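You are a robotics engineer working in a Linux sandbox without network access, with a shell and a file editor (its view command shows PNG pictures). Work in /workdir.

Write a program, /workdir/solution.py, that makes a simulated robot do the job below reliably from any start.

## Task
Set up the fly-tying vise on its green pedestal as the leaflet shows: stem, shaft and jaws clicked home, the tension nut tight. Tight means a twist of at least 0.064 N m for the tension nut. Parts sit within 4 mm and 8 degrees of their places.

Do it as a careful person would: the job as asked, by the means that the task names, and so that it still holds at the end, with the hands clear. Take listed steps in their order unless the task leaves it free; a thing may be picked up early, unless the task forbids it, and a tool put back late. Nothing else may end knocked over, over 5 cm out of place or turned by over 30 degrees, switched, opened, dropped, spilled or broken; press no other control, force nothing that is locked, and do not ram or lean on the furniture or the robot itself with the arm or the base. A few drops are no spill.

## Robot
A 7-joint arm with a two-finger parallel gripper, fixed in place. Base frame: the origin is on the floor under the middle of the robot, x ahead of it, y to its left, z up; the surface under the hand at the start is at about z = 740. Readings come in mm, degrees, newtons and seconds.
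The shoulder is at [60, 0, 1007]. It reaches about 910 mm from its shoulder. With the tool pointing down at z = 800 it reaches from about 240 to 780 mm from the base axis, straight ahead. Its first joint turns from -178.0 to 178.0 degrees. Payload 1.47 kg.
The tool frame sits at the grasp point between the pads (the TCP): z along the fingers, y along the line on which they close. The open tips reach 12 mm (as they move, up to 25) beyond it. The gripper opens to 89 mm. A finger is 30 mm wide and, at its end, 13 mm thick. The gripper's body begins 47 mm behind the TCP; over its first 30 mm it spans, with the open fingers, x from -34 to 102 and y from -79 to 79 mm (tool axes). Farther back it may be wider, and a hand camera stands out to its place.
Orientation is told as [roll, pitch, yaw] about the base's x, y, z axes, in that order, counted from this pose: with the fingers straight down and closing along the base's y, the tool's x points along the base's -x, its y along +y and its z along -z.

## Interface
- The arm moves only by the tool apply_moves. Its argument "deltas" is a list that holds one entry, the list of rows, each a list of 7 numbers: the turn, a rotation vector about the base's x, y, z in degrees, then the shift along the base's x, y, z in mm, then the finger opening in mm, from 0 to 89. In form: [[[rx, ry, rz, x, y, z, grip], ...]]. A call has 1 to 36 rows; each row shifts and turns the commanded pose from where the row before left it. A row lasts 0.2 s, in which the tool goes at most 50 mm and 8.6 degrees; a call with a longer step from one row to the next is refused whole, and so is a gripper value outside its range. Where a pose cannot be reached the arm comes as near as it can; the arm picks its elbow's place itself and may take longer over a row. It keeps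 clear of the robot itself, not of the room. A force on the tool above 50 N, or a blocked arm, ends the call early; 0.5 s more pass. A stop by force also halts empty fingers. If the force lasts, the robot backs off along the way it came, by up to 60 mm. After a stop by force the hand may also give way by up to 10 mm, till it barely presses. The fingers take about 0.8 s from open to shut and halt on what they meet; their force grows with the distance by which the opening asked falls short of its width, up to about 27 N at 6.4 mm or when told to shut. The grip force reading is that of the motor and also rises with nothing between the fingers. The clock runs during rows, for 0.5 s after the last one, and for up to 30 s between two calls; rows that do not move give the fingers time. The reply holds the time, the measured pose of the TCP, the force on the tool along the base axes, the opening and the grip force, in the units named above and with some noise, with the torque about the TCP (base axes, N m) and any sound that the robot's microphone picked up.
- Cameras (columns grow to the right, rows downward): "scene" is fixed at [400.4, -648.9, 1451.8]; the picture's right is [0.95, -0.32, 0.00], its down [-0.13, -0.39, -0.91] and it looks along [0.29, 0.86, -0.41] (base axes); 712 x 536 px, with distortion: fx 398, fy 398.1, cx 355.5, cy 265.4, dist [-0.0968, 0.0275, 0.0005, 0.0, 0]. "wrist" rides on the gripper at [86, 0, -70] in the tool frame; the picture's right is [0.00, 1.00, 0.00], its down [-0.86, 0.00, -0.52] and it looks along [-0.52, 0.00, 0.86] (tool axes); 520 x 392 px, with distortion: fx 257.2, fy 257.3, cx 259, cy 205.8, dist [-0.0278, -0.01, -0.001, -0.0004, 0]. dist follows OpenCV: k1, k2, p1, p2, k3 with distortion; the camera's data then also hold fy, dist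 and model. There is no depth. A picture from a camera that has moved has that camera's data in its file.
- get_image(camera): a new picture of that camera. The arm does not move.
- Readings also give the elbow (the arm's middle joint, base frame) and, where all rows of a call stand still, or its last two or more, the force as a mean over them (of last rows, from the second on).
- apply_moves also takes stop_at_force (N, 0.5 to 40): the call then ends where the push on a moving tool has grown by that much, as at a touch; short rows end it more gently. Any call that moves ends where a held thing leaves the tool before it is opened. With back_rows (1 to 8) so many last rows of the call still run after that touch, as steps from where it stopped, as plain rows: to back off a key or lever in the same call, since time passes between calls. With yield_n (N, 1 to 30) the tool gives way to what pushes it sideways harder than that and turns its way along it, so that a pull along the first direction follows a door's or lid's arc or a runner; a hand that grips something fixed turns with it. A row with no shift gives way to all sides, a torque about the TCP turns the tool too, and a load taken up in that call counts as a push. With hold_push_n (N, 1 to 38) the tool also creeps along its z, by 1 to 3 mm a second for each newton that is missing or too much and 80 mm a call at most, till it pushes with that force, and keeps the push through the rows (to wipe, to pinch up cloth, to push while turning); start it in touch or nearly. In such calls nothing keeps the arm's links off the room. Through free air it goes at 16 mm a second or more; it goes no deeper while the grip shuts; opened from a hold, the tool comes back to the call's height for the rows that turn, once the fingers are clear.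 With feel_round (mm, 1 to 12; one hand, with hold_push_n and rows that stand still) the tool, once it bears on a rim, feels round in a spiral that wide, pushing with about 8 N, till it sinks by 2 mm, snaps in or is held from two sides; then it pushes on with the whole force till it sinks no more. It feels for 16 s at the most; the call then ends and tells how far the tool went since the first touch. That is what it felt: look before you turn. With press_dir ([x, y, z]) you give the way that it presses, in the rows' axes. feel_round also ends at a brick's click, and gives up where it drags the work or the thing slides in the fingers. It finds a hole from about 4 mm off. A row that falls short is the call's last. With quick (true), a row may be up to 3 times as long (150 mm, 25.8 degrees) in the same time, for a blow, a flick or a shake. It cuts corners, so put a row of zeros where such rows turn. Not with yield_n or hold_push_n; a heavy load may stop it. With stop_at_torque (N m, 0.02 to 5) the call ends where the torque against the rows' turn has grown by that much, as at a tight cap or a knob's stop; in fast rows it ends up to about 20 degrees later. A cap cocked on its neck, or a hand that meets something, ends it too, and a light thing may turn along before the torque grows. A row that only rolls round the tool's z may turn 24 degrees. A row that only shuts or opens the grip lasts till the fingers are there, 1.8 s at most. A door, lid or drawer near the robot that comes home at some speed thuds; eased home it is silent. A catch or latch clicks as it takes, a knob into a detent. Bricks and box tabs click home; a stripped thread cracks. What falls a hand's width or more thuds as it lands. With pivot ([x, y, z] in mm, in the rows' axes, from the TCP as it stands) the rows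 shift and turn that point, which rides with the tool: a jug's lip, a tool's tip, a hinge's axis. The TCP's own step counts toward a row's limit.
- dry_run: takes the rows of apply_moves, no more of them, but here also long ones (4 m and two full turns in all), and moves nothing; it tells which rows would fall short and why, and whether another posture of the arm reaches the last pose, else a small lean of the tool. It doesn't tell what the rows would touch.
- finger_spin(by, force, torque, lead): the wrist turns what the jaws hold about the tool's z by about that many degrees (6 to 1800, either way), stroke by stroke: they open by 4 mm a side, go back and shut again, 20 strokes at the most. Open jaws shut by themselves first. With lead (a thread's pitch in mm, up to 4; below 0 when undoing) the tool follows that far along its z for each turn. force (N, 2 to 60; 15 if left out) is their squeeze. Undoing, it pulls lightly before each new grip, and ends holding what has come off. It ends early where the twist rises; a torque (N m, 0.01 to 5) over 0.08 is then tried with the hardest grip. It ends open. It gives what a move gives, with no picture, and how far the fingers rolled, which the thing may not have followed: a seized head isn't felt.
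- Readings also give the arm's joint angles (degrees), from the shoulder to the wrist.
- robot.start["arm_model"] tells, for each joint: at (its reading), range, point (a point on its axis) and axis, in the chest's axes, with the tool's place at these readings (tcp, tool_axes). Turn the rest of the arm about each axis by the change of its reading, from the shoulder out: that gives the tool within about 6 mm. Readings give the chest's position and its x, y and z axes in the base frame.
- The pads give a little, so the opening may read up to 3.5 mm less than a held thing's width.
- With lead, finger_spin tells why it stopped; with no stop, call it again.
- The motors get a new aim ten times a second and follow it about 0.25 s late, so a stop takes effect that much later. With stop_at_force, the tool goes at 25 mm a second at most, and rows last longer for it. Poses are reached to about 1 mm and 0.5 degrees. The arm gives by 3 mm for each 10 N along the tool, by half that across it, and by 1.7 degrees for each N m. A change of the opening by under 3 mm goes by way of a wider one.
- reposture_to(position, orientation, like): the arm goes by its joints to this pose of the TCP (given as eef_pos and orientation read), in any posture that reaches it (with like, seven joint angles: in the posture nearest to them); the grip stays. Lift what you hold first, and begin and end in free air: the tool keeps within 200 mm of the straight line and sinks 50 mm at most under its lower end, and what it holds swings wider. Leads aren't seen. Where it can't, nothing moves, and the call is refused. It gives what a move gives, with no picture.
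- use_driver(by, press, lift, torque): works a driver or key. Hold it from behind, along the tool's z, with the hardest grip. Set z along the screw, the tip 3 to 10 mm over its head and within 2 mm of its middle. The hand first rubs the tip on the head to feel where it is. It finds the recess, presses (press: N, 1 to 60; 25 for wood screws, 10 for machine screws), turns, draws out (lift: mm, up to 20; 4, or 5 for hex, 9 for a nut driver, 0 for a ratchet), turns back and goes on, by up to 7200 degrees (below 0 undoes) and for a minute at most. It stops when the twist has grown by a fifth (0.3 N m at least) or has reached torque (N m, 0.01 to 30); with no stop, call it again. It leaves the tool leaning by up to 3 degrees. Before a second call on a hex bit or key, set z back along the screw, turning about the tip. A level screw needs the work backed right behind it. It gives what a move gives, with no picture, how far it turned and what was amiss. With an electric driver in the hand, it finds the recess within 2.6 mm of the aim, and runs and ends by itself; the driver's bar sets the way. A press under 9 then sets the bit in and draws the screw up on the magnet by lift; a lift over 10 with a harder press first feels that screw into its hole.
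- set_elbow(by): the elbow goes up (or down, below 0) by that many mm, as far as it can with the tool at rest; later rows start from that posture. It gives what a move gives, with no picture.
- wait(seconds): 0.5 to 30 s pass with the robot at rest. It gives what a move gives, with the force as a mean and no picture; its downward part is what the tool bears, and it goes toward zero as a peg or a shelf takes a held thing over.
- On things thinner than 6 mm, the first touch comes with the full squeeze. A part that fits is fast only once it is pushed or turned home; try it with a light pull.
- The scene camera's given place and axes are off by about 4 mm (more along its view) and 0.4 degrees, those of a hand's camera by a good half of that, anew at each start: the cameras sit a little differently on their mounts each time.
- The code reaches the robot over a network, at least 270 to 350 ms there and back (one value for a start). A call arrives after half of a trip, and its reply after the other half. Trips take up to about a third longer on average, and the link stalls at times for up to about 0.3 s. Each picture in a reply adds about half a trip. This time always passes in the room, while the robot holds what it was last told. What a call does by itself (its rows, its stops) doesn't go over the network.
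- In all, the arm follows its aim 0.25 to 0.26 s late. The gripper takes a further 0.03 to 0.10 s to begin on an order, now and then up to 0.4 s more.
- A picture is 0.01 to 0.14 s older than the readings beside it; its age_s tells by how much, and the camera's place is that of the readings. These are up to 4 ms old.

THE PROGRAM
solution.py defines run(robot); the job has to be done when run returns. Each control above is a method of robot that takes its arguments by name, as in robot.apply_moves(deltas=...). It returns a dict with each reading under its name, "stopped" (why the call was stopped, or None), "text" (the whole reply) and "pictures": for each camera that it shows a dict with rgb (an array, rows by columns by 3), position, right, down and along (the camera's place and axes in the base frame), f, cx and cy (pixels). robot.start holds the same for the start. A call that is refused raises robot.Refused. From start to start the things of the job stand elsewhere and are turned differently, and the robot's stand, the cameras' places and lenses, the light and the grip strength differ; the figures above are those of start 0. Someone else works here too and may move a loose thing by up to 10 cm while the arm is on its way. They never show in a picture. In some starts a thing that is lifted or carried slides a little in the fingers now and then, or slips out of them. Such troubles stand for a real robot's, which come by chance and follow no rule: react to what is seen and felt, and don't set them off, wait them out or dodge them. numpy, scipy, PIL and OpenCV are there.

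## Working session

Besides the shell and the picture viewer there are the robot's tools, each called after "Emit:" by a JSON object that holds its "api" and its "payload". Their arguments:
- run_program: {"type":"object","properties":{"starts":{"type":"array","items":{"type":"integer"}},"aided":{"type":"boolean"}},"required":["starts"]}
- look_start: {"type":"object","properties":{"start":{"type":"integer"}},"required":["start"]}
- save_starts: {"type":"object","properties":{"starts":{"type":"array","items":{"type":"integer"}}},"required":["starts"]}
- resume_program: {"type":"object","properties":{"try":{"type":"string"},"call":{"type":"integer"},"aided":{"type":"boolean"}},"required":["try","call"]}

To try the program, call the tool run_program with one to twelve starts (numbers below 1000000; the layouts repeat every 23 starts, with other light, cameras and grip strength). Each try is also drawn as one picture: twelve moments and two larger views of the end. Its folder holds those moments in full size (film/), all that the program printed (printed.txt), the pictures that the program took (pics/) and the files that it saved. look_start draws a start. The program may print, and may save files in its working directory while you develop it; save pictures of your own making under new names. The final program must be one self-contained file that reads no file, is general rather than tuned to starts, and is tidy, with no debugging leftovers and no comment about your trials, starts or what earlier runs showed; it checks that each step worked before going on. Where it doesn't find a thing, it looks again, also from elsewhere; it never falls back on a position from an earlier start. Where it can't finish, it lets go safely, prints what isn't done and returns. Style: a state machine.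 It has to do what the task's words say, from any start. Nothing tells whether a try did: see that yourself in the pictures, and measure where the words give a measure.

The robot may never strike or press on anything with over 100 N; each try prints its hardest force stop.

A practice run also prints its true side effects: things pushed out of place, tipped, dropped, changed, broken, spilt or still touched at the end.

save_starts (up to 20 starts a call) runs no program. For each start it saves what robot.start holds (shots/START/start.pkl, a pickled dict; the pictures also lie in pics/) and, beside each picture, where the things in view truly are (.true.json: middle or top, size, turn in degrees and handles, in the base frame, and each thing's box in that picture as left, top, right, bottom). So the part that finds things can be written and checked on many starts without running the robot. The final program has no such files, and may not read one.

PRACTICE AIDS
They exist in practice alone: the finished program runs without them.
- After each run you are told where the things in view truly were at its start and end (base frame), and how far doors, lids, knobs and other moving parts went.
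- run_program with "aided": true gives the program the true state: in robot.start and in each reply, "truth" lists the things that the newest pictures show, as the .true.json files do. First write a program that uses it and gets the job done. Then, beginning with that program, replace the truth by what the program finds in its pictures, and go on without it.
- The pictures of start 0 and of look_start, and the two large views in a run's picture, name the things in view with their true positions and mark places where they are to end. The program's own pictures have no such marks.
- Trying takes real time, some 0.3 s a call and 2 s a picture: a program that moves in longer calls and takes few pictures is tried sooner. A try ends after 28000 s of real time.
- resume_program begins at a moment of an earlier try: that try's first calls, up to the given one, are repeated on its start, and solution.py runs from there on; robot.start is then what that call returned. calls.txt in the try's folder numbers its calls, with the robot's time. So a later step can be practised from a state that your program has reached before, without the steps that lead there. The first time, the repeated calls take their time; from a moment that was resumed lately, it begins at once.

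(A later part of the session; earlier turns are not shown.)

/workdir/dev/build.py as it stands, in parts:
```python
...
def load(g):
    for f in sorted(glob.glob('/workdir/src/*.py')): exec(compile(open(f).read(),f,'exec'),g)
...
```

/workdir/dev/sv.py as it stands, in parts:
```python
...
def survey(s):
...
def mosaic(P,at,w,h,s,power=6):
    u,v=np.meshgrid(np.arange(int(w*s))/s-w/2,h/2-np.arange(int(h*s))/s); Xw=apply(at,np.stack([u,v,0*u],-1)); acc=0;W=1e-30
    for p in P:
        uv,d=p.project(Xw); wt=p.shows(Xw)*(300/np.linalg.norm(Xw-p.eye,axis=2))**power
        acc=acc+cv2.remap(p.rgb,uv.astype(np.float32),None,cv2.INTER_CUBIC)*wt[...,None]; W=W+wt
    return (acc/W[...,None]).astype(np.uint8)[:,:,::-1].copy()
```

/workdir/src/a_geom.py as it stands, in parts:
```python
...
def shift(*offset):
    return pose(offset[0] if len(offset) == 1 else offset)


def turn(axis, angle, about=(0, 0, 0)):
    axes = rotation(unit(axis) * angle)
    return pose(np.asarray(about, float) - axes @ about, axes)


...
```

```bash
cd /workdir && cat src/h_grasp.py src/i_drag.py; cat dev/t_sim.py dev/wl.py dev/t_a.py dev/rec.py dev/dbg.py dev/sv.py dev/truth.py
```

```text
# ---------------------------------------------------------------------------
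# Planning how a part gets from where it lies to where it is wanted.
# ---------------------------------------------------------------------------

PAD_CHAMFER = 2.0
FIRM = 2.2      # a grasp that costs more only serves to lay a part down again


@dataclass(eq=False)
class Grasp:
    tool: np.ndarray        # the tool's pose in the part's frame
    width: float
    cost: float
    fitting: bool           # whether the part may be put on with it


@cache
def grasps(part):
    """All ways to hold the part, the best first."""
    found = []
    leans = (0, 5, 10, 17, 25, 33, 45, 60, 75, 90, 120, 150)
    for pinch, lean in product(part.pinches, {sign * lean for lean in leans for sign in (1, -1)} | {180}):
        line = np.linspace(pinch.start, pinch.end, 41)
        length, tip = norm(line[-1] - line[0]), tip_reach(pinch.width)
        boxes, margins = hand_boxes(pinch.width + 2.8), SHUT_MARGINS[:, None]
        approach = rotation(pinch.across * lean) @ pinch.approach
        axes = frame(approach, np.cross(pinch.across, approach))
        local = line @ axes
        for aside, beyond in product((0, 5, -5, 9, -9, 12, -12, 14, -14), (12, 6, 2, -0.3, -1.2, -3, -6, -10)):
            origin = vec(local[20, 0] - aside, local[20, 1], local[:, 2].max() + beyond - tip)
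            behind_tip = origin[2] + tip - local[:, 2]
            held = length * np.mean((np.abs(local[:, 0] - origin[0]) < 14.5) & (behind_tip > PAD_CHAMFER)
                                    & (behind_tip < 38))
            tool = pose(axes @ origin, axes)
            if held < pinch.least or (box_distances(boxes, apply(inverse(tool), part.shape.cloud)) < margins).any():
                continue
            cost = (pinch.cost + abs(lean) / 60 + abs(aside) / 30 + abs(beyond + 1.2) / 40
                    + 1.5 * max(0, 1 - held / min(length - 3.2, 16)))
            fitting = cost < FIRM if part.spare is None else (lean % 180, aside, -beyond) == (0, 0, part.spare)
            found += [Grasp(tool @ turn(Z, half), pinch.width, cost, fitting) for half in (0, 180)[:1 + part.spins % 2]]
    return sorted(found, key=lambda grasp: grasp.cost)


@dataclass
class Transfer:
    grasp: Grasp
    at: np.ndarray          # the part's pose now, and
    goal: np.ndarray        # its pose then, both as the grasp takes it
    way: np.ndarray
    depth: float
    above: np.ndarray       # the posture from which the hand comes down
    before: np.ndarray      # the posture from which the part goes on
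    short: float            # how far short of its goal the hand has to let go
    cost: float


def reachable(world, tool, others):
    """The cost of a pose, and the posture at the first of the others, if the
    arm can go straight between it and each of them."""
    there, found = world.posture(tool), []
    for other in others if there else ():
        found.append(world.posture(other, there[0], 20.0))
        if not found[-1] or np.abs(found[-1][0] - there[0]).max() > 42:
            return None
    return there and (there[1], found[0][0])


def pick_posture(world, tool, width, pull):
    """The cost of grasping with this pose, and the posture that starts it."""
    if tool[2, 2] > 0.02 or abs(tool[2, 1]) > 0.6:
        return None
    opening, room = min(width + FINGER_PLAY, WIDE_OPEN), 2.0
    for stop in [tool @ shift(0, 0, -back) for back in (0, 12, 28, LIFT)]:
        if (room := min(room, world.hand_room(stop, opening))) < 0:
            return None
    found = reachable(world, tool, [tool @ shift(0, 0, -LIFT), shift(pull + LIFT * Z) @ tool])
    return found and (found[0] + (2 - room) / 4, found[1])


def place_posture(world, tool, width, way, depth, shorts):
    """The cost of putting a part on along way, the posture that starts it, and
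    how far short of home the part must be let go."""
    if tool[2, 2] > 0.3:
        return None
    opening = min(width + FINGER_PLAY, WIDE_OPEN)
    for short in shorts:
        end = shift(-short * way) @ tool
        if world.hand_room(end, opening) >= 0 and world.hand_room(end, width, SHUT_MARGINS) >= 0:
            stops = [shift(-back * way) @ tool for back in np.linspace(depth + 30, short, 5)[:-1]]
            stops += [end @ shift(0, 0, -back) for back in (25, LIFT)]
            found = all(world.hand_room(stop, opening) >= 0 for stop in stops) and reachable(
                world, end, [stops[0], stops[-1]])
            return (found[0] + short / 40, found[1], short) if found else None
    return None


def picks(world, part, grasp):
    """The ways to take the part with this grasp: cost, first posture and the part's pose."""
    at, without, pull = world.poses[part.name], world.without(part.name), world.pull(part.name)
    for twin in part.twins:
        tool = at @ twin @ grasp.tool
        found = pick_posture(world, tool, grasp.width, pull)
        if found and all(without.hand_room(shift(pull + up * Z) @ tool, grasp.width, SHUT_MARGINS) >= 0
                         for up in (0, 15, 30, LIFT)):
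            yield *found, at @ twin


def can_lift(world, part):
    raised = shift(world.pull(part.name) + LIFT * Z) @ world.poses[part.name]
    return world.without(part.name).load_room(part.shape, raised) >= 0


def can_take(world, part):
    return can_lift(world, part) and any(any(picks(world, part, grasp)) for grasp in grasps(part))


def plan_transfer(world, part, goals, way, depth, shorts, choice, enough=0.0):
    """The best of the grasps that suits both where the part lies and one of
    the goals; the search ends once a plan costs less than enough."""
    best, without = None, world.without(part.name)
    for grasp in choice if can_lift(world, part) else ():
        if best and best.cost < max(grasp.cost + 0.3, enough):
            break
        starts = list(picks(world, part, grasp))
        ends = [(*found, goal) for goal in (goals if starts else ())
                if (found := place_posture(without, goal @ grasp.tool, grasp.width, way, depth, shorts))]
        for start, end in product(starts, ends):
            cost = grasp.cost + (start[0] + end[0]) / 2 + abs(start[1][6] - end[1][6]) / 1500
            if not best or cost < best.cost:
                best = Transfer(grasp, start[2], end[3], way, depth, start[1], end[1], end[2], cost)
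    return best


def plan_fitting(world, part, enough=0.0):
    """A transfer of the part to its place on the vise."""
    goal, way = world.goal(part)
    shorts = range(0, 32, 4) if part.depth > 60 else (0,)
    return plan_transfer(world, part, [goal @ twin for twin in part.twins], way, part.depth, shorts,
                         [grasp for grasp in grasps(part) if grasp.fitting], enough)


def free_poses(world, part, up, avoid, count=8):
    """Roomy places within easy reach for the part to rest in, away from the
    pedestal at any of the poses to avoid."""
    rest = resting_poses(part, [up])[0]
    others = KDTree(np.vstack([world.cloud((part.name,)), world.border])[:, :2])
    vise = KDTree(np.vstack([apply(at, PEDESTAL.cloud) for at in avoid])[:, :2])
    ahead, rated = bearing(avoid[0][:3, 3] - SHOULDER), []
    for reach, side, yaw in RANDOM.uniform((330, -55, 0), (620, 55, 360), (600, 3)):
        spot = SHOULDER + reach * heading(ahead + side)
        spot[2] = world.level(spot[None])[0]
        at = shift(spot) @ turn(Z, yaw) @ rest
        points = apply(at, part.shape.cloud[::4])[:, :2]
        room = min(others.query(points)[0].min(), vise.query(points)[0].min() - 70, 45)
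        if room > 12 and world.on_table(spot):
            rated.append((room - abs(reach - 480) / 15 - norm(spot - world.poses[part.name][:3, 3]) / 40, at))
    return [at for _, at in sorted(rated, key=lambda pair: -pair[0])[:count]]


def plan_parking(world, part, avoid):
    """A transfer that lays the part down where it is easier to take."""
    ups = [Z] if part.name not in HOLDERS or part.name == NUT else []
    others = part.ups[1:]
    for up in ups + [others[k] for k in RANDOM.permutation(len(others))] if can_take(world, part) else ():
        rests = [at @ twin for at in free_poses(world, part, up, avoid, 3 if part.spins > 4 else 8)
                 for twin in part.twins]
        height = np.ptp(part.shape.cloud @ up)
        transfer = plan_transfer(world, part, rests, -Z, 0, (0, 1.5) if height > 14 else (0, 2, 4, 7), grasps(part), 2)
        if transfer:
            return transfer
    return None


def blocker(world, part):
    """The part that keeps the hand from this one, if there is such a part."""
    def distance(name):
        return norm(apply(world.poses[name], PARTS[name].mark) - apply(world.poses[part.name], part.mark))
    others = [name for name in PARTS if name in world.poses and name not in (part.name, *world.mounted)]
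    return next((name for name in sorted(others, key=distance)[:4] if can_take(world.without(name), part)), None)
# ---------------------------------------------------------------------------
# Planning how to slide the pedestal so that the hand can reach both ends of
# the shaft. It is too heavy to lift; pulled sideways at a handle, it swings
# about a point on the far side of its middle.
# ---------------------------------------------------------------------------


@dataclass(eq=False)
class Handle:
    spot: np.ndarray        # where the finger tips go
    across: np.ndarray
    width: float

    @property
    def outward(self):
        return unit(self.spot * (1, 1, 0))

    def swing(self, angle):
        return turn(Z, angle, -105 * self.outward)

    def tools(self):
        return [pose(self.spot + tip_reach(self.width) * Z, frame(-Z, side * np.cross(self.across, Z)))
                for side in (1, -1)]


AT_SOCKET = Handle(vec(*SOCKET[:2], 19), Y, 21.8)
AT_RING = Handle(vec(*RING[:2], 17.4), unit(np.cross(Z, RING)), 25.6)
DRAGS = ([(handle, handle.swing(angle)) for handle in (AT_SOCKET, AT_RING) for angle in (6, -6)]
         + [(AT_SOCKET, shift(step * AT_SOCKET.outward)) for step in (12, -12)])


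@cache
def level_strain(reach, angle):
    """The strain of a level hand at the shaft's nut end, with the pedestal so
    far from the shoulder and turned so far from its line."""
    pedestal = shift(SHOULDER[0] + reach, 0, TABLE) @ turn(Z, angle)
    found = [reachable(World(), tool, [tool @ shift(0, 0, -60)]) for side in (Z, -Z)
             for tool in [pedestal @ pose(AXLE + 50 * X, frame(-X, side))]]
    return min([each[0] for each in found if each] + [99])


def well_turned(at, tolerance):
    line = (at[:3, 3] - SHOULDER)[:2]
    angle = abs(wrap(bearing(at[:3, 0]) - bearing(line)))
    return all(level_strain(15 * round(norm(line) / 15), 3 * round((angle + off) / 3)) < 1.5
               for off in (-tolerance, tolerance))


def awkward_parts(world, at, names):
    """Those of the named parts that could not be put on with the pedestal there."""
    world = world.copy()
    world.move_pedestal(at)
    for part in PARTS.values():
        if part.name not in world.mounted:
            if part.name in names and part.name in world.poses and not plan_fitting(world, part, np.inf):
                yield part.name
            world.mount(part.name, at @ part.goal)


def plan_drags(world):
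    """The least dragging that turns the pedestal well and leaves the holders
    in reach: the steps as (handle, pose after it), and the parts in the way."""
    start = world.poses["pedestal"]
    loose = [name for name in PARTS if name in world.poses and name not in world.mounted and not world.in_holder(name)]
    held = [name for name in HOLDERS if world.in_holder(name)]
    fixed = world.copy()
    for name in loose:
        fixed.drop(name)
    clouds = [np.vstack([fixed.cloud(("pedestal", *world.mounted)), world.border])]
    clouds += [apply(world.poses[name], world.shapes[name].cloud) for name in loose]
    owners = np.repeat(np.arange(len(clouds)), [len(cloud) for cloud in clouds])
    points = np.vstack(clouds)
    keep = np.unique(np.c_[np.round(points / (6, 6, 30)), owners], axis=0, return_index=True)[1]
    keep = keep[np.linalg.norm(points[keep] - start[:3, 3], axis=1) < 420]
    points, owners = points[keep], owners[keep]

    def clearances(at, handle):
        local = apply(inverse(at), points)
        beside = np.linalg.norm(np.maximum(np.abs(local[:, :2]) - PEDESTAL_SIZE[:2] / 2, 0), axis=1)
        hand = np.linalg.norm(local[:, :2] - handle.spot[:2], axis=1) - 80
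        return np.where(local[:, 2] > 70, hand, beside)

    queue, visited, refused = [(0.0, 0, start, [], frozenset())], set(), []
    while queue and len(visited) < 40000 and len(refused) < 15:
        cost, _, at, steps, touched = heapq.heappop(queue)
        if well_turned(at, 12 if steps else 6) and not any(
                np.less(gap(at, other), (25, 10)).all() for other, _ in refused):
            plan = steps, [loose[owner - 1] for owner in touched]
            if not any(awkward_parts(fixed, at, held)):
                return plan
            refused.append((at, plan))
        for handle, motion in DRAGS:
            there = at @ motion
            key = (*np.round(there[:2, 3] / 8), round(bearing(there[:3, 0]) / 3), handle)
            if key in visited:
                continue
            visited.add(key)
            distances, before = clearances(there, handle), clearances(at, handle)
            room = distances[owners == 0].min(initial=99)
            if room >= min(12, before[owners == 0].min(initial=99) + 0.5):
                now = touched | set(owners[(distances < 14) & (owners > 0)])
                more = 1 + 3 * (not steps or steps[-1][0] is not handle) + 10 * len(now - touched) + max(0, 22 - room) / 6
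                heapq.heappush(queue, (cost + more, len(visited), there, steps + [(handle, there)], now))
    return refused[0][1] if refused else ([], [])
from wl import *
import sys
def desc(T):
    tool=T.at@T.grasp.tool; return 'g%.1f c%.1f l%.0f/%.0f%s'%(T.grasp.cost,T.cost,angle_between(tool[:3,2],-Z),angle_between((T.goal@T.grasp.tool)[:3,2],-Z),' s%d'%T.short if T.short else '')
def park(w,n,avoid,out):
    t=time.time();T=plan_parking(w,PARTS[n],avoid); out.append('PARK %s %s %.0fs'%(n,desc(T) if T else 'FAIL',time.time()-t))
    if T: w.put(n,PARTS[n].shape,T.goal)
for s in map(int,sys.argv[1:]):
    w=loadworld(s); out=[]; t0=time.time()
    for n,p in PARTS.items():
        if n=='stem':
            t=time.time(); D=plan_drags(w)
            if D is None: out.append('NO DRAG PLAN %.0fs'%(time.time()-t))
            else:
                steps,block=D; at=steps[-1][1] if steps else w.poses['pedestal']; line=at[:3,3]-SHOULDER
                out.append('DRAG %s ->r%.0f a%.0f %.0fs'%(''.join('S' if h is AT_SOCKET else 'R' for h,_ in steps),norm(line[:2]),wrap(bearing(at[:3,0])-bearing(line)),time.time()-t))
                for b in block: park(w,b,[w.poses['pedestal']]+[a for _,a in steps],out)
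                w.move_pedestal(at)
            for b in list(awkward_parts(w,w.poses['pedestal'],[m for m in PARTS if m not in HOLDERS])): park(w,b,[w.poses['pedestal']],out)
        t=time.time(); T=plan_fitting(w,p)
        if not T and not can_take(w,p):
            b=blocker(w,p); out.append('blocker %s %.0fs'%(b,time.time()-t))
            if b: park(w,b,[w.poses['pedestal']],out); T=plan_fitting(w,p)
        if not T:
            park(w,n,[w.poses['pedestal']],out); T=plan_fitting(w,p)
        if not T or T.cost>1.5 or time.time()-t>5 or '-v' in sys.argv[0] or s==1: out.append('%s %s %.0fs'%(n,desc(T) if T else 'FAIL',time.time()-t))
        w.mount(n,w.goal(p)[0])
    print(s,'%.0fs'%(time.time()-t0),' | '.join(out),flush=True)
from sv import *
def loadworld(s):
    poses,mount,cloth,top=pickle.load(open(f'/workdir/dev/worlds/w{s}.pkl','rb')); w=World()
    T=survey(s)[1]
    for n,at in poses.items():
        sh=PARTS[n].shape if n in PARTS else {**BOARDS,'pedestal':PEDESTAL,'leaflet':LEAFLET}[n]
        w.put(n,sh,at)
    for n,(b,seat,_) in HOLDERS.items(): w.put(n,PARTS[n].shape,w.poses[b]@seat)
    from truth import TN
    for n,p in PARTS.items():
        if n in HOLDERS: continue
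        at=w.poses[n].copy(); c=apply(at,p.shape.middle); t=min(find(T,TN[n]),key=lambda t:norm(c-t['centre']))
        if t['tilt']==0 and p.spins>4: at[:3,:3]=np.eye(3); at[:3,3]=vec(*t['centre'])-p.shape.middle
        cl=apply(at,p.shape.cloud); low=(cl[:,2]-w.level(cl,-1)).min()
        if low<3: at[2,3]-=low
        w.put(n,p.shape,at)
    c=max(cv2.findContours(np.uint8(top),cv2.RETR_EXTERNAL,cv2.CHAIN_APPROX_NONE)[0],key=len)[:,0]; w.border=CELLS[c[:,1],c[:,0]]
    return w
from sv import *
from truth import TN
import sys
for s in map(int,sys.argv[1:]):
    t0=time.time();P,T,sp=survey(s); O=Overview(P); w=World(); w.put('pedestal',PEDESTAL,O.pedestal().at)
    for n,m in O.boards().items(): w.put(n,BOARDS[n],m.at)
    for n in list(w.poses): m=fit(w.shapes[n],w.poses[n],FLAT,P,schedule=FINE,calibrate=True); w.put(n,w.shapes[n],m.at)
    cells=CELLS[O.top&O.seen]
    L=O.leaflet(bearing(w.poses['pedestal'][:3,3]-SHOULDER)); l=apply(inverse(L),cells); cells=cells[(l[:,1]<-5)|(np.abs(l[:,0])>215+l[:,1]*.8)]
    w.put('leaflet',LEAFLET,L)
    for n,(b,at) in HOLDERS.items():
        sh=PARTS[n].shape; at=w.poses[b]@at; m=fit(sh,at,(2,2,.5,1,1,1),nearest(P,apply(at,sh.middle)),schedule=FINE)
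        if m.score>.25: w.put(n,sh,m.at)
    F=find_parts([n for n in PARTS if n not in w.poses],P,w,cells,O.cloth,False)
    out=[]
    for n,p in PARTS.items():
        if n in HOLDERS and n in w.poses: continue
        if n not in w.poses: out.append(n+' MISSING'); continue
        c=apply(w.poses[n],p.shape.middle); t=min(find(T,TN[n]),key=lambda t:norm(c-t['centre'])); d=norm(c-t['centre']); tilt=angle_between(w.poses[n][:3,2],Z); dt=min(abs(tilt-t['tilt']),abs(180-tilt-t['tilt']) if p.flip is not None or n=='stacker cup' else 999)
        out.append('%2d'%(100*F[n])+(' (%s d%.0f tilt %.0f/%d)'%(n,d,tilt,t['tilt']) if d>6 or dt>10 else ''))
    print(s,*out,'%.0fs'%(time.time()-t0),flush=True)
    pickle.dump((w.poses,P[0].mount,O.cloth,O.top),open(f'/workdir/dev/worlds/w{s}.pkl','wb'))
import pickle, time, os


class Recorder:
    """dev: wraps the robot, logs calls"""
    def __init__(s, robot):
        s.r=robot; s.start=robot.start; s.Refused=robot.Refused; s.log=[]; s.truth={}; s.n=0; s.take(robot.start)
        if 'opening' not in s.start: s.start=s.wait(seconds=.5)
    def take(s,d):
        if d.get('truth'):
            s.last=d['truth']
            for t in d['truth']: s.truth[(t['name'],tuple(t['centre']))]=t
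    def __getattr__(s,name):
        def call(**k):
            d=getattr(s.r,name)(**k); s.n+=1; s.take(d)
            if name!='get_image' and name!='dry_run':
                a={x:y for x,y in k.items() if x!='deltas'}
                if 'deltas' in k: a['sum']=np.array(k['deltas'][0])[:,:6].sum(0).round(1).tolist(); a['n']=len(k['deltas'][0]); a['grip']=k['deltas'][0][-1][6]
                if name=='reposture_to': a={'p':np.round(a['position'],1).tolist()}
                with open('log.txt','a') as f: print(s.n+BASE,name[:5],a,'t',d['time_s'],d['eef_pos'],d['orientation'],'F',d['contact_force'],d['moment'],'op',d['opening'],extra(d),file=f)
            return d
        return call
    def save(s,fn='log.pkl'):
        pickle.dump((s.start,s.log),open(fn,'wb'))
DRAW=[]
def snap(tag,shape,at,pictures,screens=(),S=300):
    ims=[]
    for p in pictures[:4]:
        _,uv,_=visible_edges(shape,at,p,screens)
        allv=p.project(apply(at,shape.cloud))[0]; allv=np.clip(allv,0,p.size)
        c=(allv.max(0)+allv.min(0))/2; k=S/((allv.max(0)-allv.min(0)).max()+40)
        M=np.array([[-k,0,S/2+k*c[0]],[0,-k,S/2+k*c[1]]]); im=cv2.warpAffine(p.rgb[:,:,::-1].copy(),M,(S,S),flags=cv2.INTER_CUBIC)
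        im=(255*(im/255.)**.7).astype(np.uint8)
        for u in uv@M[:,:2].T+M[:,2]: cv2.circle(im,(int(u[0]*8),int(u[1]*8)),5,(0,255,0),-1,cv2.LINE_AA,3)
        cv2.putText(im,tag,(3,14),0,.45,(0,255,255),1); ims.append(im)
    cv2.imwrite('f%03d_%s.png'%(len(DRAW),tag.replace(' ','_')),np.hstack(ims)); DRAW.append(1)
def fmt(at):
    return '%s r%s'%(at[:3,3].round(2),rotvec(at).round(1))
def extra(reply):
    keys=('time_s','eef_pos','orientation','contact_force','moment','opening','gripper_force','joint angles','elbow','chest','mean force','joints allow')
    return ' | '.join(l[:260] for l in reply['text'].split('\n') if l.strip() and not l.startswith(keys))
import build; build.load(globals())
import pickle,glob,time
def survey(s):
    out,T,sp=pickle.load(open(sorted(glob.glob(f'/workdir/runs/*_start{s}/survey.pkl'))[-1],'rb'))
    import json
    for f in glob.glob(f'/workdir/shots/{s}/**/*.true.json',recursive=True):
        j=json.load(open(f)); j=j if isinstance(j,list) else j.get('things',j)
        for t in j:
            if not any(u['name']==t['name'] and norm(vec(*u['centre'])-t['centre'])<15 for u in T): T.append(t)
    mount=CAMERA_MOUNT.copy()
    return [Picture(a,b,mount,c) for a,b,c in out],T,sp
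def find(T,n): return [t for t in T if t['name']==n]
def mosaic(P,at,w,h,s,power=6):
    u,v=np.meshgrid(np.arange(int(w*s))/s-w/2,h/2-np.arange(int(h*s))/s); Xw=apply(at,np.stack([u,v,0*u],-1)); acc=0;W=1e-30
    for p in P:
        uv,d=p.project(Xw); wt=p.shows(Xw)*(300/np.linalg.norm(Xw-p.eye,axis=2))**power
        acc=acc+cv2.remap(p.rgb,uv.astype(np.float32),None,cv2.INTER_CUBIC)*wt[...,None]; W=W+wt
    return (acc/W[...,None]).astype(np.uint8)[:,:,::-1].copy()
TN={'red spool':'thread spool','yellow spool':'thread spool','stacker cup':'stacker cup','stacker funnel':'stacker funnel','stem':'vise stem','stop collar':'stop collar','bobbin cradle':'bobbin cradle','spacer sleeve':'spacer sleeve','sight arm':'sight plate arm','sight plate':'sight plate','head':'vise head','shaft':'rotary shaft','washer':'friction washer','crank':'crank handle','tension nut':'tension nut','jaws':'vise jaw'}
```

```bash
cd /workdir && cat dev/x_job.py dev/x_run.py dev/x_survey.py
```

```text
class Job:
    def __init__(s,robot):
        s.robot=robot; s.arm=Arm(robot); s.world=world1(); s.load=None; s.done=[]
    def travel(s,q):
        for j in s.world.route(s.arm.joints,q,s.arm.opening,s.load): s.arm.jump(j)
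    def hop(s,tool):
        s.arm.jump(s.world.posture(tool,s.arm.joints,20.)[0])
    def pictures(s,target,count,distance,skip=(),**k):
        out=[]
        for q in s.world.views(target,count,distance,s.arm.joints,skip,**k): s.travel(q); out.append(s.arm.look())
        return out
    def calibrate(s):
        w=s.world; ped=w.poses['pedestal']
        P=s.pictures(apply(ped,(10,0,25)),4,150,('pedestal',))+s.pictures(apply(ped,SOCKET),3,105,('pedestal',))
        m=fit(PEDESTAL,ped,(5,5,.01,.01,.01,3),P,w.screens(ped[:3,3],('pedestal',)),ROUGH+FINE,True)
        w.put('pedestal',PEDESTAL,m.at); print('ped',fmt(m.at),m.score,'cal',fmt(inverse(CAMERA_MOUNT)@s.arm.mount)); snap('ped',PEDESTAL,m.at,P)
    def reped(s):
        w=s.world; ped=w.poses['pedestal']
        P=s.pictures(apply(ped,(10,0,25)),3,140,('pedestal',))
        sc=w.screens(ped[:3,3],('pedestal',)); ped=search(PEDESTAL,ped,30,range(-12,13,2),P)
        m=fit(PEDESTAL,ped,(3,3,.01,.01,.01,3),P,sc); snap('ped',PEDESTAL,m.at,P,sc); assert m.score>.45,m.score
        w.put('pedestal',PEDESTAL,m.at); print('ped',fmt(m.at),m.score)
    def locate(s,n,spread=(4,4,1,1.5,1.5,4),tag='loc'):
        w=s.world;p=PARTS[n]; c=apply(w.poses[n],p.middle)
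        P=s.pictures(c,3,95+.7*p.radius,(n,),leans=(0,28) if tag=='loc' else (15,35,55)); sc=w.screens(c,(n,))
        m=fit(p.shape,w.poses[n],spread,P,sc); snap(tag+' '+n,p.shape,m.at,P,sc)
        w.put(n,p.shape,m.at); return m
    def pick(s,n,base=None):
        w=s.world;p=PARTS[n];a=s.arm; m=s.locate(n); print('==',n,'call',s.robot.n,fmt(m.at),'%.2f'%m.score); ped=w.poses['pedestal'] if base is None else w.poses[base]@inverse(PARTS[base].goal); s.way=ped[:3,:3]@p.way
        T=s.T=plan_transfer(w,p,w.poses[n],ped@p.goal,s.way,p.depth); tool=T.at@T.grasp.tool
        s.travel(T.above); a.fingers(T.grasp.width+FINGER_PLAY)
        ok=a.move(tool,step=3,stop_at_force=4); off=(inverse(tool)@a.tool)[:3,3]
        a.fingers(0); w.drop(n); s.held=shift(-off*(1,0,1))@inverse(T.grasp.tool)
        print(' pick',ok,'lean %.0f'%angle_between(tool[:3,2],-Z),'off',off.round(2),'open',a.opening,'w',T.grasp.width,a.reply['gripper_force'],a.force,extra(a.reply))
        if n=='jaws': a.move(shift(-19*T.at[:3,0])@a.aim,step=2,stop_at_force=10); print(' pull',a.force,extra(a.reply))
        a.move(shift(LIFT*Z)@a.aim,step=3,stop_at_force=10); print(' lift',a.opening,a.force,extra(a.reply))
        s.load=(p.shape,s.held)
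        s.travel(T.before); s.inhand(n)
    def inhand(s,n):
        a=s.arm;p=PARTS[n]; pic=a.look(); pic.carrier=np.eye(4); pic.opening=a.opening+3
        m=fit(p.shape,s.held,(1.5,.3,1.5,1,2,1),[pic]); snap('hand '+n,p.shape,m.at,[pic]); d=m.at@inverse(s.held)
        print(' hand',(m.at[:3,3]-s.held[:3,3]).round(2),rotvec(d).round(1),'%.2f'%m.score,m.points,'open',a.opening); s.fitted=m.at
    def at_back(s,back): return shift(-back*s.way)@s.T.goal@inverse(s.held)
    def report(s,tag):
        a=s.arm; e=apply(s.T.goal,(0,0,0))-apply(a.tool@s.held,(0,0,0)); print(' ',tag,'left %.2f'%(e@s.way),'side',(e-s.way*(e@s.way)).round(2),'F %.1f'%(a.force@s.way),a.force,a.reply['moment'],extra(a.reply))
    def put(s,n,force=5,over=2):
        a=s.arm;p=PARTS[n];T=s.T
        s.hop(s.at_back(p.depth+5))
        a.move(s.at_back(T.short or -over),step=1.5,stop_at_force=force); s.report('in')
    def release(s,n):
        a=s.arm;p=PARTS[n];T=s.T
        a.fingers(T.grasp.width+FINGER_PLAY); s.load=None; s.world.put(n,p.shape,T.goal)
        a.move(a.aim@shift(0,0,-LIFT),step=5,stop_at_force=6)
        if a.reply['stopped']: print('  back',extra(a.reply))
        s.hop(shift(45*Z)@a.aim); a.fingers(89)
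        m=s.locate(n,(2,2,6,2,2,5),'end'); d=inverse(s.world.poses['pedestal']); print('  end',((d@m.at)[:3,3]-(d@T.goal)[:3,3]).round(2),rotvec(d@m.at@inverse(d@T.goal)).round(1),'%.2f'%m.score)
    def checkpoint(s,tag):
        pickle.dump((s.world.poses,s.arm.mount,s.load and s.load[1],{k:getattr(s,k) for k in('way','held') if hasattr(s,k)},hasattr(s,'T') and (s.T.grasp.__dict__,{**s.T.__dict__,'grasp':0})),open(f'ck_{tag.replace(" ","_")}.pkl','wb')); print('CK',tag,'call',s.robot.n+BASE)
    def restore(s,fn,n=None):
        poses,mount,held,d,T=pickle.load(open(fn,'rb')); s.arm.mount[:]=mount; s.__dict__.update(d)
        for k in list(s.world.poses):
            if k in poses: s.world.put(k,s.world.shapes[k],poses[k])
            else: s.world.drop(k)
        if T: s.T=Transfer(**{**T[1],'grasp':Grasp(**T[0])})
        if held is not None: s.load=(PARTS[n].shape,held); s.arm.grip=0
BASE=0
def drag(s,handle,angle):
    a=s.arm;w=s.world; ped=w.poses['pedestal']
    if handle=='socket': c,width,z,d,cl=SOCKET*(1,1,0),21.8,19,110,Y
    else: c,width,z,d=RING*(1,1,0),25.6,17.2,146; cl=np.cross(Z,unit(c))
    pivot=apply(ped,-unit(c)*d)
    opts=[ped@pose(c+(z+tip_reach(width))*Z,frame(-Z,k*np.cross(cl,Z))) for k in(1,-1)]
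    tool=min(opts,key=lambda t:w.posture(turn(Z,angle/2,pivot)@t)[1])
    s.travel(w.posture(shift(60*Z)@tool)[0]); a.fingers(width+9); a.move(tool,step=3,stop_at_force=5); a.fingers(0); print(handle,a.opening,width,extra(a.reply))
    n=int(abs(angle)/6)+1
    for i in range(n):
        a.move(turn(Z,angle*(i+1)/n,pivot)@tool,step=4,angle=1.5); print(' ',a.opening,a.force,a.reply['moment'],extra(a.reply))
    a.fingers(width+14); a.move(shift(60*Z)@a.aim); a.fingers(89); M=turn(Z,angle,pivot); w.put('pedestal',PEDESTAL,M@ped); [w.put(n,PARTS[n].shape,M@ped@PARTS[n].goal) for n in list(PARTS)[:4]]; s.reped(); print('  wanted',fmt(M@ped))
    for n in list(PARTS)[:4]: w.put(n,PARTS[n].shape,w.poses['pedestal']@PARTS[n].goal)
Job.drag=drag

def still(a,n,**k):
    r=a.robot.apply_moves(deltas=[[[0.]*6+[a.grip]]*n],**k); a.note(r); return r
def left(s): return (s.T.goal[:3,3]-(s.arm.tool@s.held)[:3,3])@s.way
def put(s,n,force=4,wide=3,tries=3):
    a=s.arm;p=PARTS[n];T=s.T
    s.hop(s.at_back(p.depth+4)); s.report('hover')
    for k in range(tries):
        t=a.reply['time_s']; r=still(a,8,press_dir=floats(s.way),hold_push_n=force,feel_round=wide); s.report('in %.1fs'%(r['time_s']-t))
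        if left(s)<T.short+1.5: break
    assert left(s)<T.short+6
Job.put=put
def locate(s,n,spread=(4,4,1,1.5,1.5,4),tag='loc'):
    w=s.world;p=PARTS[n]; c=apply(w.poses[n],p.middle)
    P=s.pictures(c,3,95+.7*p.radius,(n,),leans=(0,28) if tag=='loc' else (15,35,55)); sc=w.screens(c,(n,))
    g=search(p.shape,w.poses[n],20,[0],P,sc) if tag=='loc' else w.poses[n]
    m=fit(p.shape,g,spread,P,sc); snap(tag+' '+n,p.shape,m.at,P,sc); pickle.dump(([{k:v for k,v in q.__dict__.items() if k in('focal','centre','size','rgb','carrier','mount','opening')} for q in P],dict(w.poses),m.at),open(f'p_{tag}_{n.replace(" ","_")}.pkl','wb'))
    w.put(n,p.shape,m.at); return m
Job.locate=locate
def release(s,n,tuck=False):
    a=s.arm;p=PARTS[n];T=s.T
    a.fingers(T.grasp.width+FINGER_PLAY); s.load=None; s.world.put(n,p.shape,T.goal)
    if tuck:
        a.move(shift(18*Z)@a.aim,step=3,stop_at_force=6); a.fingers(12.5)
        tool=T.goal@pose((0,0,13.2+tip_reach(12.5)),frame(-Z,(inverse(T.goal)@a.aim)[:3,0]))
        a.move(shift(20*Z)@tool,step=3,stop_at_force=4)
        a.move(shift(-3*Z)@tool,step=1.5,stop_at_force=5); print('  tuck',(a.tool-tool)[:3,3].round(2),a.force,extra(a.reply))
        a.fingers(22)
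    a.move(a.aim@shift(0,0,-LIFT),step=5,stop_at_force=6)
    if a.reply['stopped']: print('  back',extra(a.reply))
    s.hop(shift(45*Z)@a.aim); a.fingers(89)
    m=s.locate(n,(2,2,3,2,2,5),'end'); d=inverse(s.world.poses['pedestal']); g=d@T.goal; print('  end',((d@m.at)[:3,3]-g[:3,3]).round(2),rotvec(d@m.at@inverse(g)).round(1),'%.2f'%m.score)
    for t in s.robot.last:
        if t['name'].split()[-1] in (n.split()[-1],n.split()[0],'jaw' if n=='jaws' else ''): print('  true',t['name'],apply(d,t['centre']).round(1),'model',apply(p.goal,p.middle).round(1),t.get('size'))
    assert m.score>.3
Job.release=release
def rebase(s,n):
    w=s.world; old=w.poses['pedestal']; P=s.pictures(apply(old,(10,0,25)),3,150,('pedestal',)); sc=w.screens(old[:3,3],('pedestal',))
    m=fit(PEDESTAL,search(PEDESTAL,old,10,range(-4,5,2),P,sc),(3,3,.01,.01,.01,3),P,sc); w.put('pedestal',PEDESTAL,m.at); print('ped',fmt(m.at),'%.2f'%m.score,'moved',fmt(inverse(old)@m.at),'| rel',n,fmt(inverse(m.at@PARTS[n].goal)@w.poses[n]))
Job.rebase=rebase
def push(s,F,rows=8,**k):
    a=s.arm; t=a.reply['time_s']; r=still(a,rows,press_dir=floats(s.way),hold_push_n=F,**k); s.report('push %g %s %.1fs'%(F,k,r['time_s']-t)); return r
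Job.push=push
def pick(s,n,base=None,allowed=None,go=True):
    w=s.world;p=PARTS[n];a=s.arm; m=s.locate(n); print('==',n,'call',s.robot.n,fmt(m.at),'%.2f'%m.score); ped=w.poses['pedestal'] if base is None else w.poses[base]@inverse(PARTS[base].goal); s.way=ped[:3,:3]@p.way
    if n=='washer': at=m.at.copy(); at[:3,:3]=np.eye(3); at[2,3]=748; w.put(n,p.shape,at)
    T=s.T=plan_transfer(w,p,w.poses[n],ped@p.goal,s.way,p.depth,allowed); tool=T.at@T.grasp.tool
    s.travel(T.above); a.fingers(T.grasp.width+FINGER_PLAY)
    c=apply(tool,box_corners(hand_boxes(a.grip)[:4]).reshape(-1,3)); slack=(c[:,2]-w.level(c)).min()
    if slack<2.5:
        ok=a.move(tool@shift(0,0,-5),step=3,stop_at_force=4); ok=ok and not a.move(shift(-(slack+2)*Z)@tool,step=.7,stop_at_force=2)
    else: ok=a.move(tool,step=3,stop_at_force=4)
    off=(inverse(tool)@a.tool)[:3,3]
    a.fingers(0); w.drop(n); s.held=shift(-off*(1,0,1))@inverse(T.grasp.tool)
    print(' pick',ok,'slack %.1f'%slack,'lean %.0f'%angle_between(tool[:3,2],-Z),'off',off.round(2),'open',a.opening,'w',T.grasp.width,a.reply['gripper_force'],a.force,extra(a.reply))
    if n=='jaws': a.move(shift(-19*T.at[:3,0])@a.aim,step=2,stop_at_force=10); print(' pull',a.force,extra(a.reply))
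    if n=='jaws': a.move(shift(16*Z)@a.aim,step=2,stop_at_force=5); print(a.force,extra(a.reply)); a.move(shift(90*unit((a.aim-w.poses['head'])[:3,3]*(1,1,0))+20*Z)@a.aim,step=4,stop_at_force=4); print(a.force,extra(a.reply))
    a.move(shift(LIFT*Z)@a.aim,step=3,stop_at_force=10); print(' lift',a.opening,a.force,extra(a.reply)); assert a.opening>T.grasp.width-4
    s.load=(p.shape,s.held)
    s.travel(T.before); s.inhand(n)
Job.pick=pick
BASE=664
def run(robot):
    global grasps
    np.set_printoptions(suppress=True,linewidth=200)
    R=Recorder(robot); J=Job(R); J.restore('/workdir/runs/030_start1/ck_nut.pkl'); a=J.arm; w=J.world
    n='jaws'; p=PARTS[n]; PULL[:]=-19*w.poses[n][:3,0]
    grasps=lambda part:[Grasp(turn(Y,l,(-14,0,2))@pose((-17.5,-3.1,z+25.2),frame(-Z,k*X)),17.9,abs(l)/10+z/10+1) for l in (0,-10,10,-20,20) for z in(-4,-2) for k in(1,-1)]
    J.pick(n,'shaft'); J.checkpoint(n+'_held'); print(fmt(J.T.grasp.tool),a.joints)
    J.hop(J.at_back(p.depth+7)); J.report('hover'); a.look()
    for F in (3,3,5,7):
        r=J.push(F,14)
        if 'heard' in r['text']: break
    else: return
    J.release(n); J.checkpoint(n)
BASE=0
def survey_pose(eye, back, tilt):
    h=heading(back); t=np.radians(tilt)
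    axes=frame(-Z*np.cos(t)+h*np.sin(t),h)
    return pose(eye-axes@CAMERA_MOUNT[:3,3],axes)
def run(robot):
    R=Recorder(robot); arm=Arm(R)
    ped=[t for t in R.truth.values() if 'pedestal' in t['name']][0]
    b=bearing(vec(*ped['centre'])-SHOULDER); hb=bearing(arm.tool[:3,3]-SHOULDER)
    sg=1 if hb<b else -1; out=[]
    for r,tilt,bs in ((375,12,(-45,-15,15,45)),(500,20,(44,22,0,-22,-44)),(590,37,(-42.5,-25.5,-8.5,8.5,25.5,42.5))):
        for k in bs:
            a=b+sg*k; T=survey_pose(vec(60,0,1025+tilt*.7)+r*heading(a),a,tilt); Q=postures(T); q=Q[(strain(Q)+np.abs(Q-arm.joints).max(1)/400).argmin()]
            try: arm.jump(q)
            except Setback as e: print(e,q); continue
            shot=R.get_image(camera='wrist')['pictures']['wrist']; out.append((shot,arm.tool,arm.opening))
    pickle.dump((out,list(R.truth.values()),robot.start['pictures']),open('survey.pkl','wb'))
```

View /workdir/start0/pics/000_scene.png

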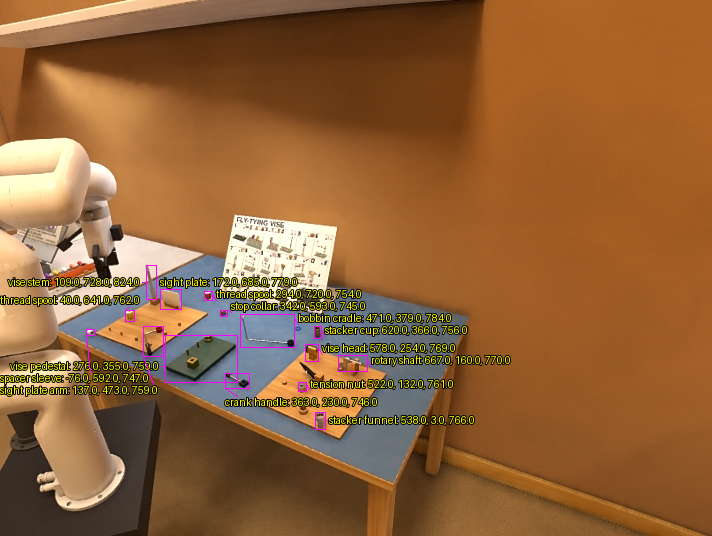

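```bash
cd /workdir && ls runs runs/004_start1 runs/004_start1/pics | head -120; cat dev/t_green.py; cat dev/leaf.py; grep -n "heard\|stopped" runs/029_start1/log.txt | tail -8
```

```text
runs:
002_start1
004_start1
005_start1
006_start1
007_start1
008_start1
009_start1
010_start1
011_start1
012_start1
013_start0
013_start2
014_start0
014_start1
014_start10
014_start11
014_start2
014_start3
014_start4
014_start5
014_start6
014_start7
014_start8
014_start9
015_start1
016_start1
017_start1
018_start1
019_start1
020_start1
021_start1
022_start1
023_start1
024_start1
025_start1
026_start1
027_start1
028_start1
029_start1
030_start1
031_start1
032_start1
033_start1
034_start12
034_start13
034_start14
034_start15
034_start16
034_start17
034_start18
034_start19
034_start20
034_start21
034_start22

runs/004_start1:
calls.txt
film
film.png
pics
printed.txt
solution.py

runs/004_start1/pics:
000_scene.json
000_scene.png
000_wrist.json
000_wrist.png
002_wrist.json
002_wrist.png
005_wrist.json
005_wrist.png
007_wrist.json
007_wrist.png
009_wrist.json
009_wrist.png
012_wrist.json
012_wrist.png
014_wrist.json
014_wrist.png
016_wrist.json
016_wrist.png
019_wrist.json
019_wrist.png
021_wrist.json
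021_wrist.png
023_wrist.json
023_wrist.png
from sv import *
import json
for s in range(23):
    st=pickle.load(open(f'/workdir/shots/{s}/start.pkl','rb'))
    for f in glob.glob(f'/workdir/shots/{s}/**/*.true.json',recursive=True):
        j=json.load(open(f)); j=j if isinstance(j,list) else j.get('things',j)
        for t in j:
            if 'pedestal' in t['name']: tr=t
    P=[Picture(st['pictures'][c]) for c in('scene','wrist')]
    print(s,[None if (g:=green_patch(q)) is None else int(norm(g[:2]-tr['centre'][:2])) for q in (P[:1],P[1:],P)],end='; ')
from lib import *
import glob
ps=[loadpic(f) for f in sorted(glob.glob('../runs/004_start1/pics/*_wrist.png'))][1:]
a=np.array([550,522,740.]); b=np.array([836,219,740.]); ex=(b-a)/np.linalg.norm(b-a); n=np.array([-ex[1],ex[0],0]); up=np.cos(np.radians(30))*np.array([0,0,1.])+np.sin(np.radians(30))*n
s=3.4; o=a+up*300
acc=0;W=0
for p in ps:
    u,v=np.meshgrid(np.arange(int(420*s))/s,np.arange(int(300*s))/s)
    X=o+u[...,None]*ex-v[...,None]*up
    uv=proj(p,X.reshape(-1,3)).reshape(u.shape+(2,)).astype(np.float32)
    d=(X-p['position'])@p['along']
    ok=(uv[...,0]>2)&(uv[...,0]<517)&(uv[...,1]>2)&(uv[...,1]<250)&(d>0)&(np.linalg.norm(X-p['position'],axis=2)<1.8*d)
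    w=ok*(100/np.maximum(np.linalg.norm(X-p['position'],axis=2),1))**30+1e-40
    im=cv2.remap(p['rgb'],uv[...,0],uv[...,1],cv2.INTER_CUBIC)
    acc=acc+im*w[...,None];W=W+w
cv2.imwrite('v.png',(acc/W[...,None]).astype(np.uint8)[:,:,::-1])
3:634 finge {'by': 720, 'force': 15, 'torque': 0.075, 'lead': 1} t 1368.7 [535.6, 131.2, 919.9] [-89.8, -56.3, 166.1] F [0.7, 0.1, -0.4] [-0.04, 0.01, -0.02] op 32.8 fingers rolled: 693.0 | strokes: 7 | stopped: the twist at the wrist rose to the torque asked for
```

```bash
cd /workdir/dev && export OMP_NUM_THREADS=1 OPENBLAS_NUM_THREADS=1 && cat > t_l.py <<'E'
from wl import *
ims=[]
for s in range(23):
    poses,mount,cloth,top=pickle.load(open(f'/workdir/dev/worlds/w{s}.pkl','rb'))
    P,T,sp=survey(s); P[0].mount[:]=mount
    L=poses['leaflet']@turn(X,60)@shift(0,148,0)
    im=mosaic(P,L,430,310,.9,12); cv2.putText(im,str(s),(3,14),0,.5,(0,0,255),2); ims.append(im)
ims.append(ims[0]*0)
cv2.imwrite('v.png',np.vstack([np.hstack(ims[k:k+4]) for k in range(0,24,4)]))
E
python t_l.py
```

```text
(no output)
```

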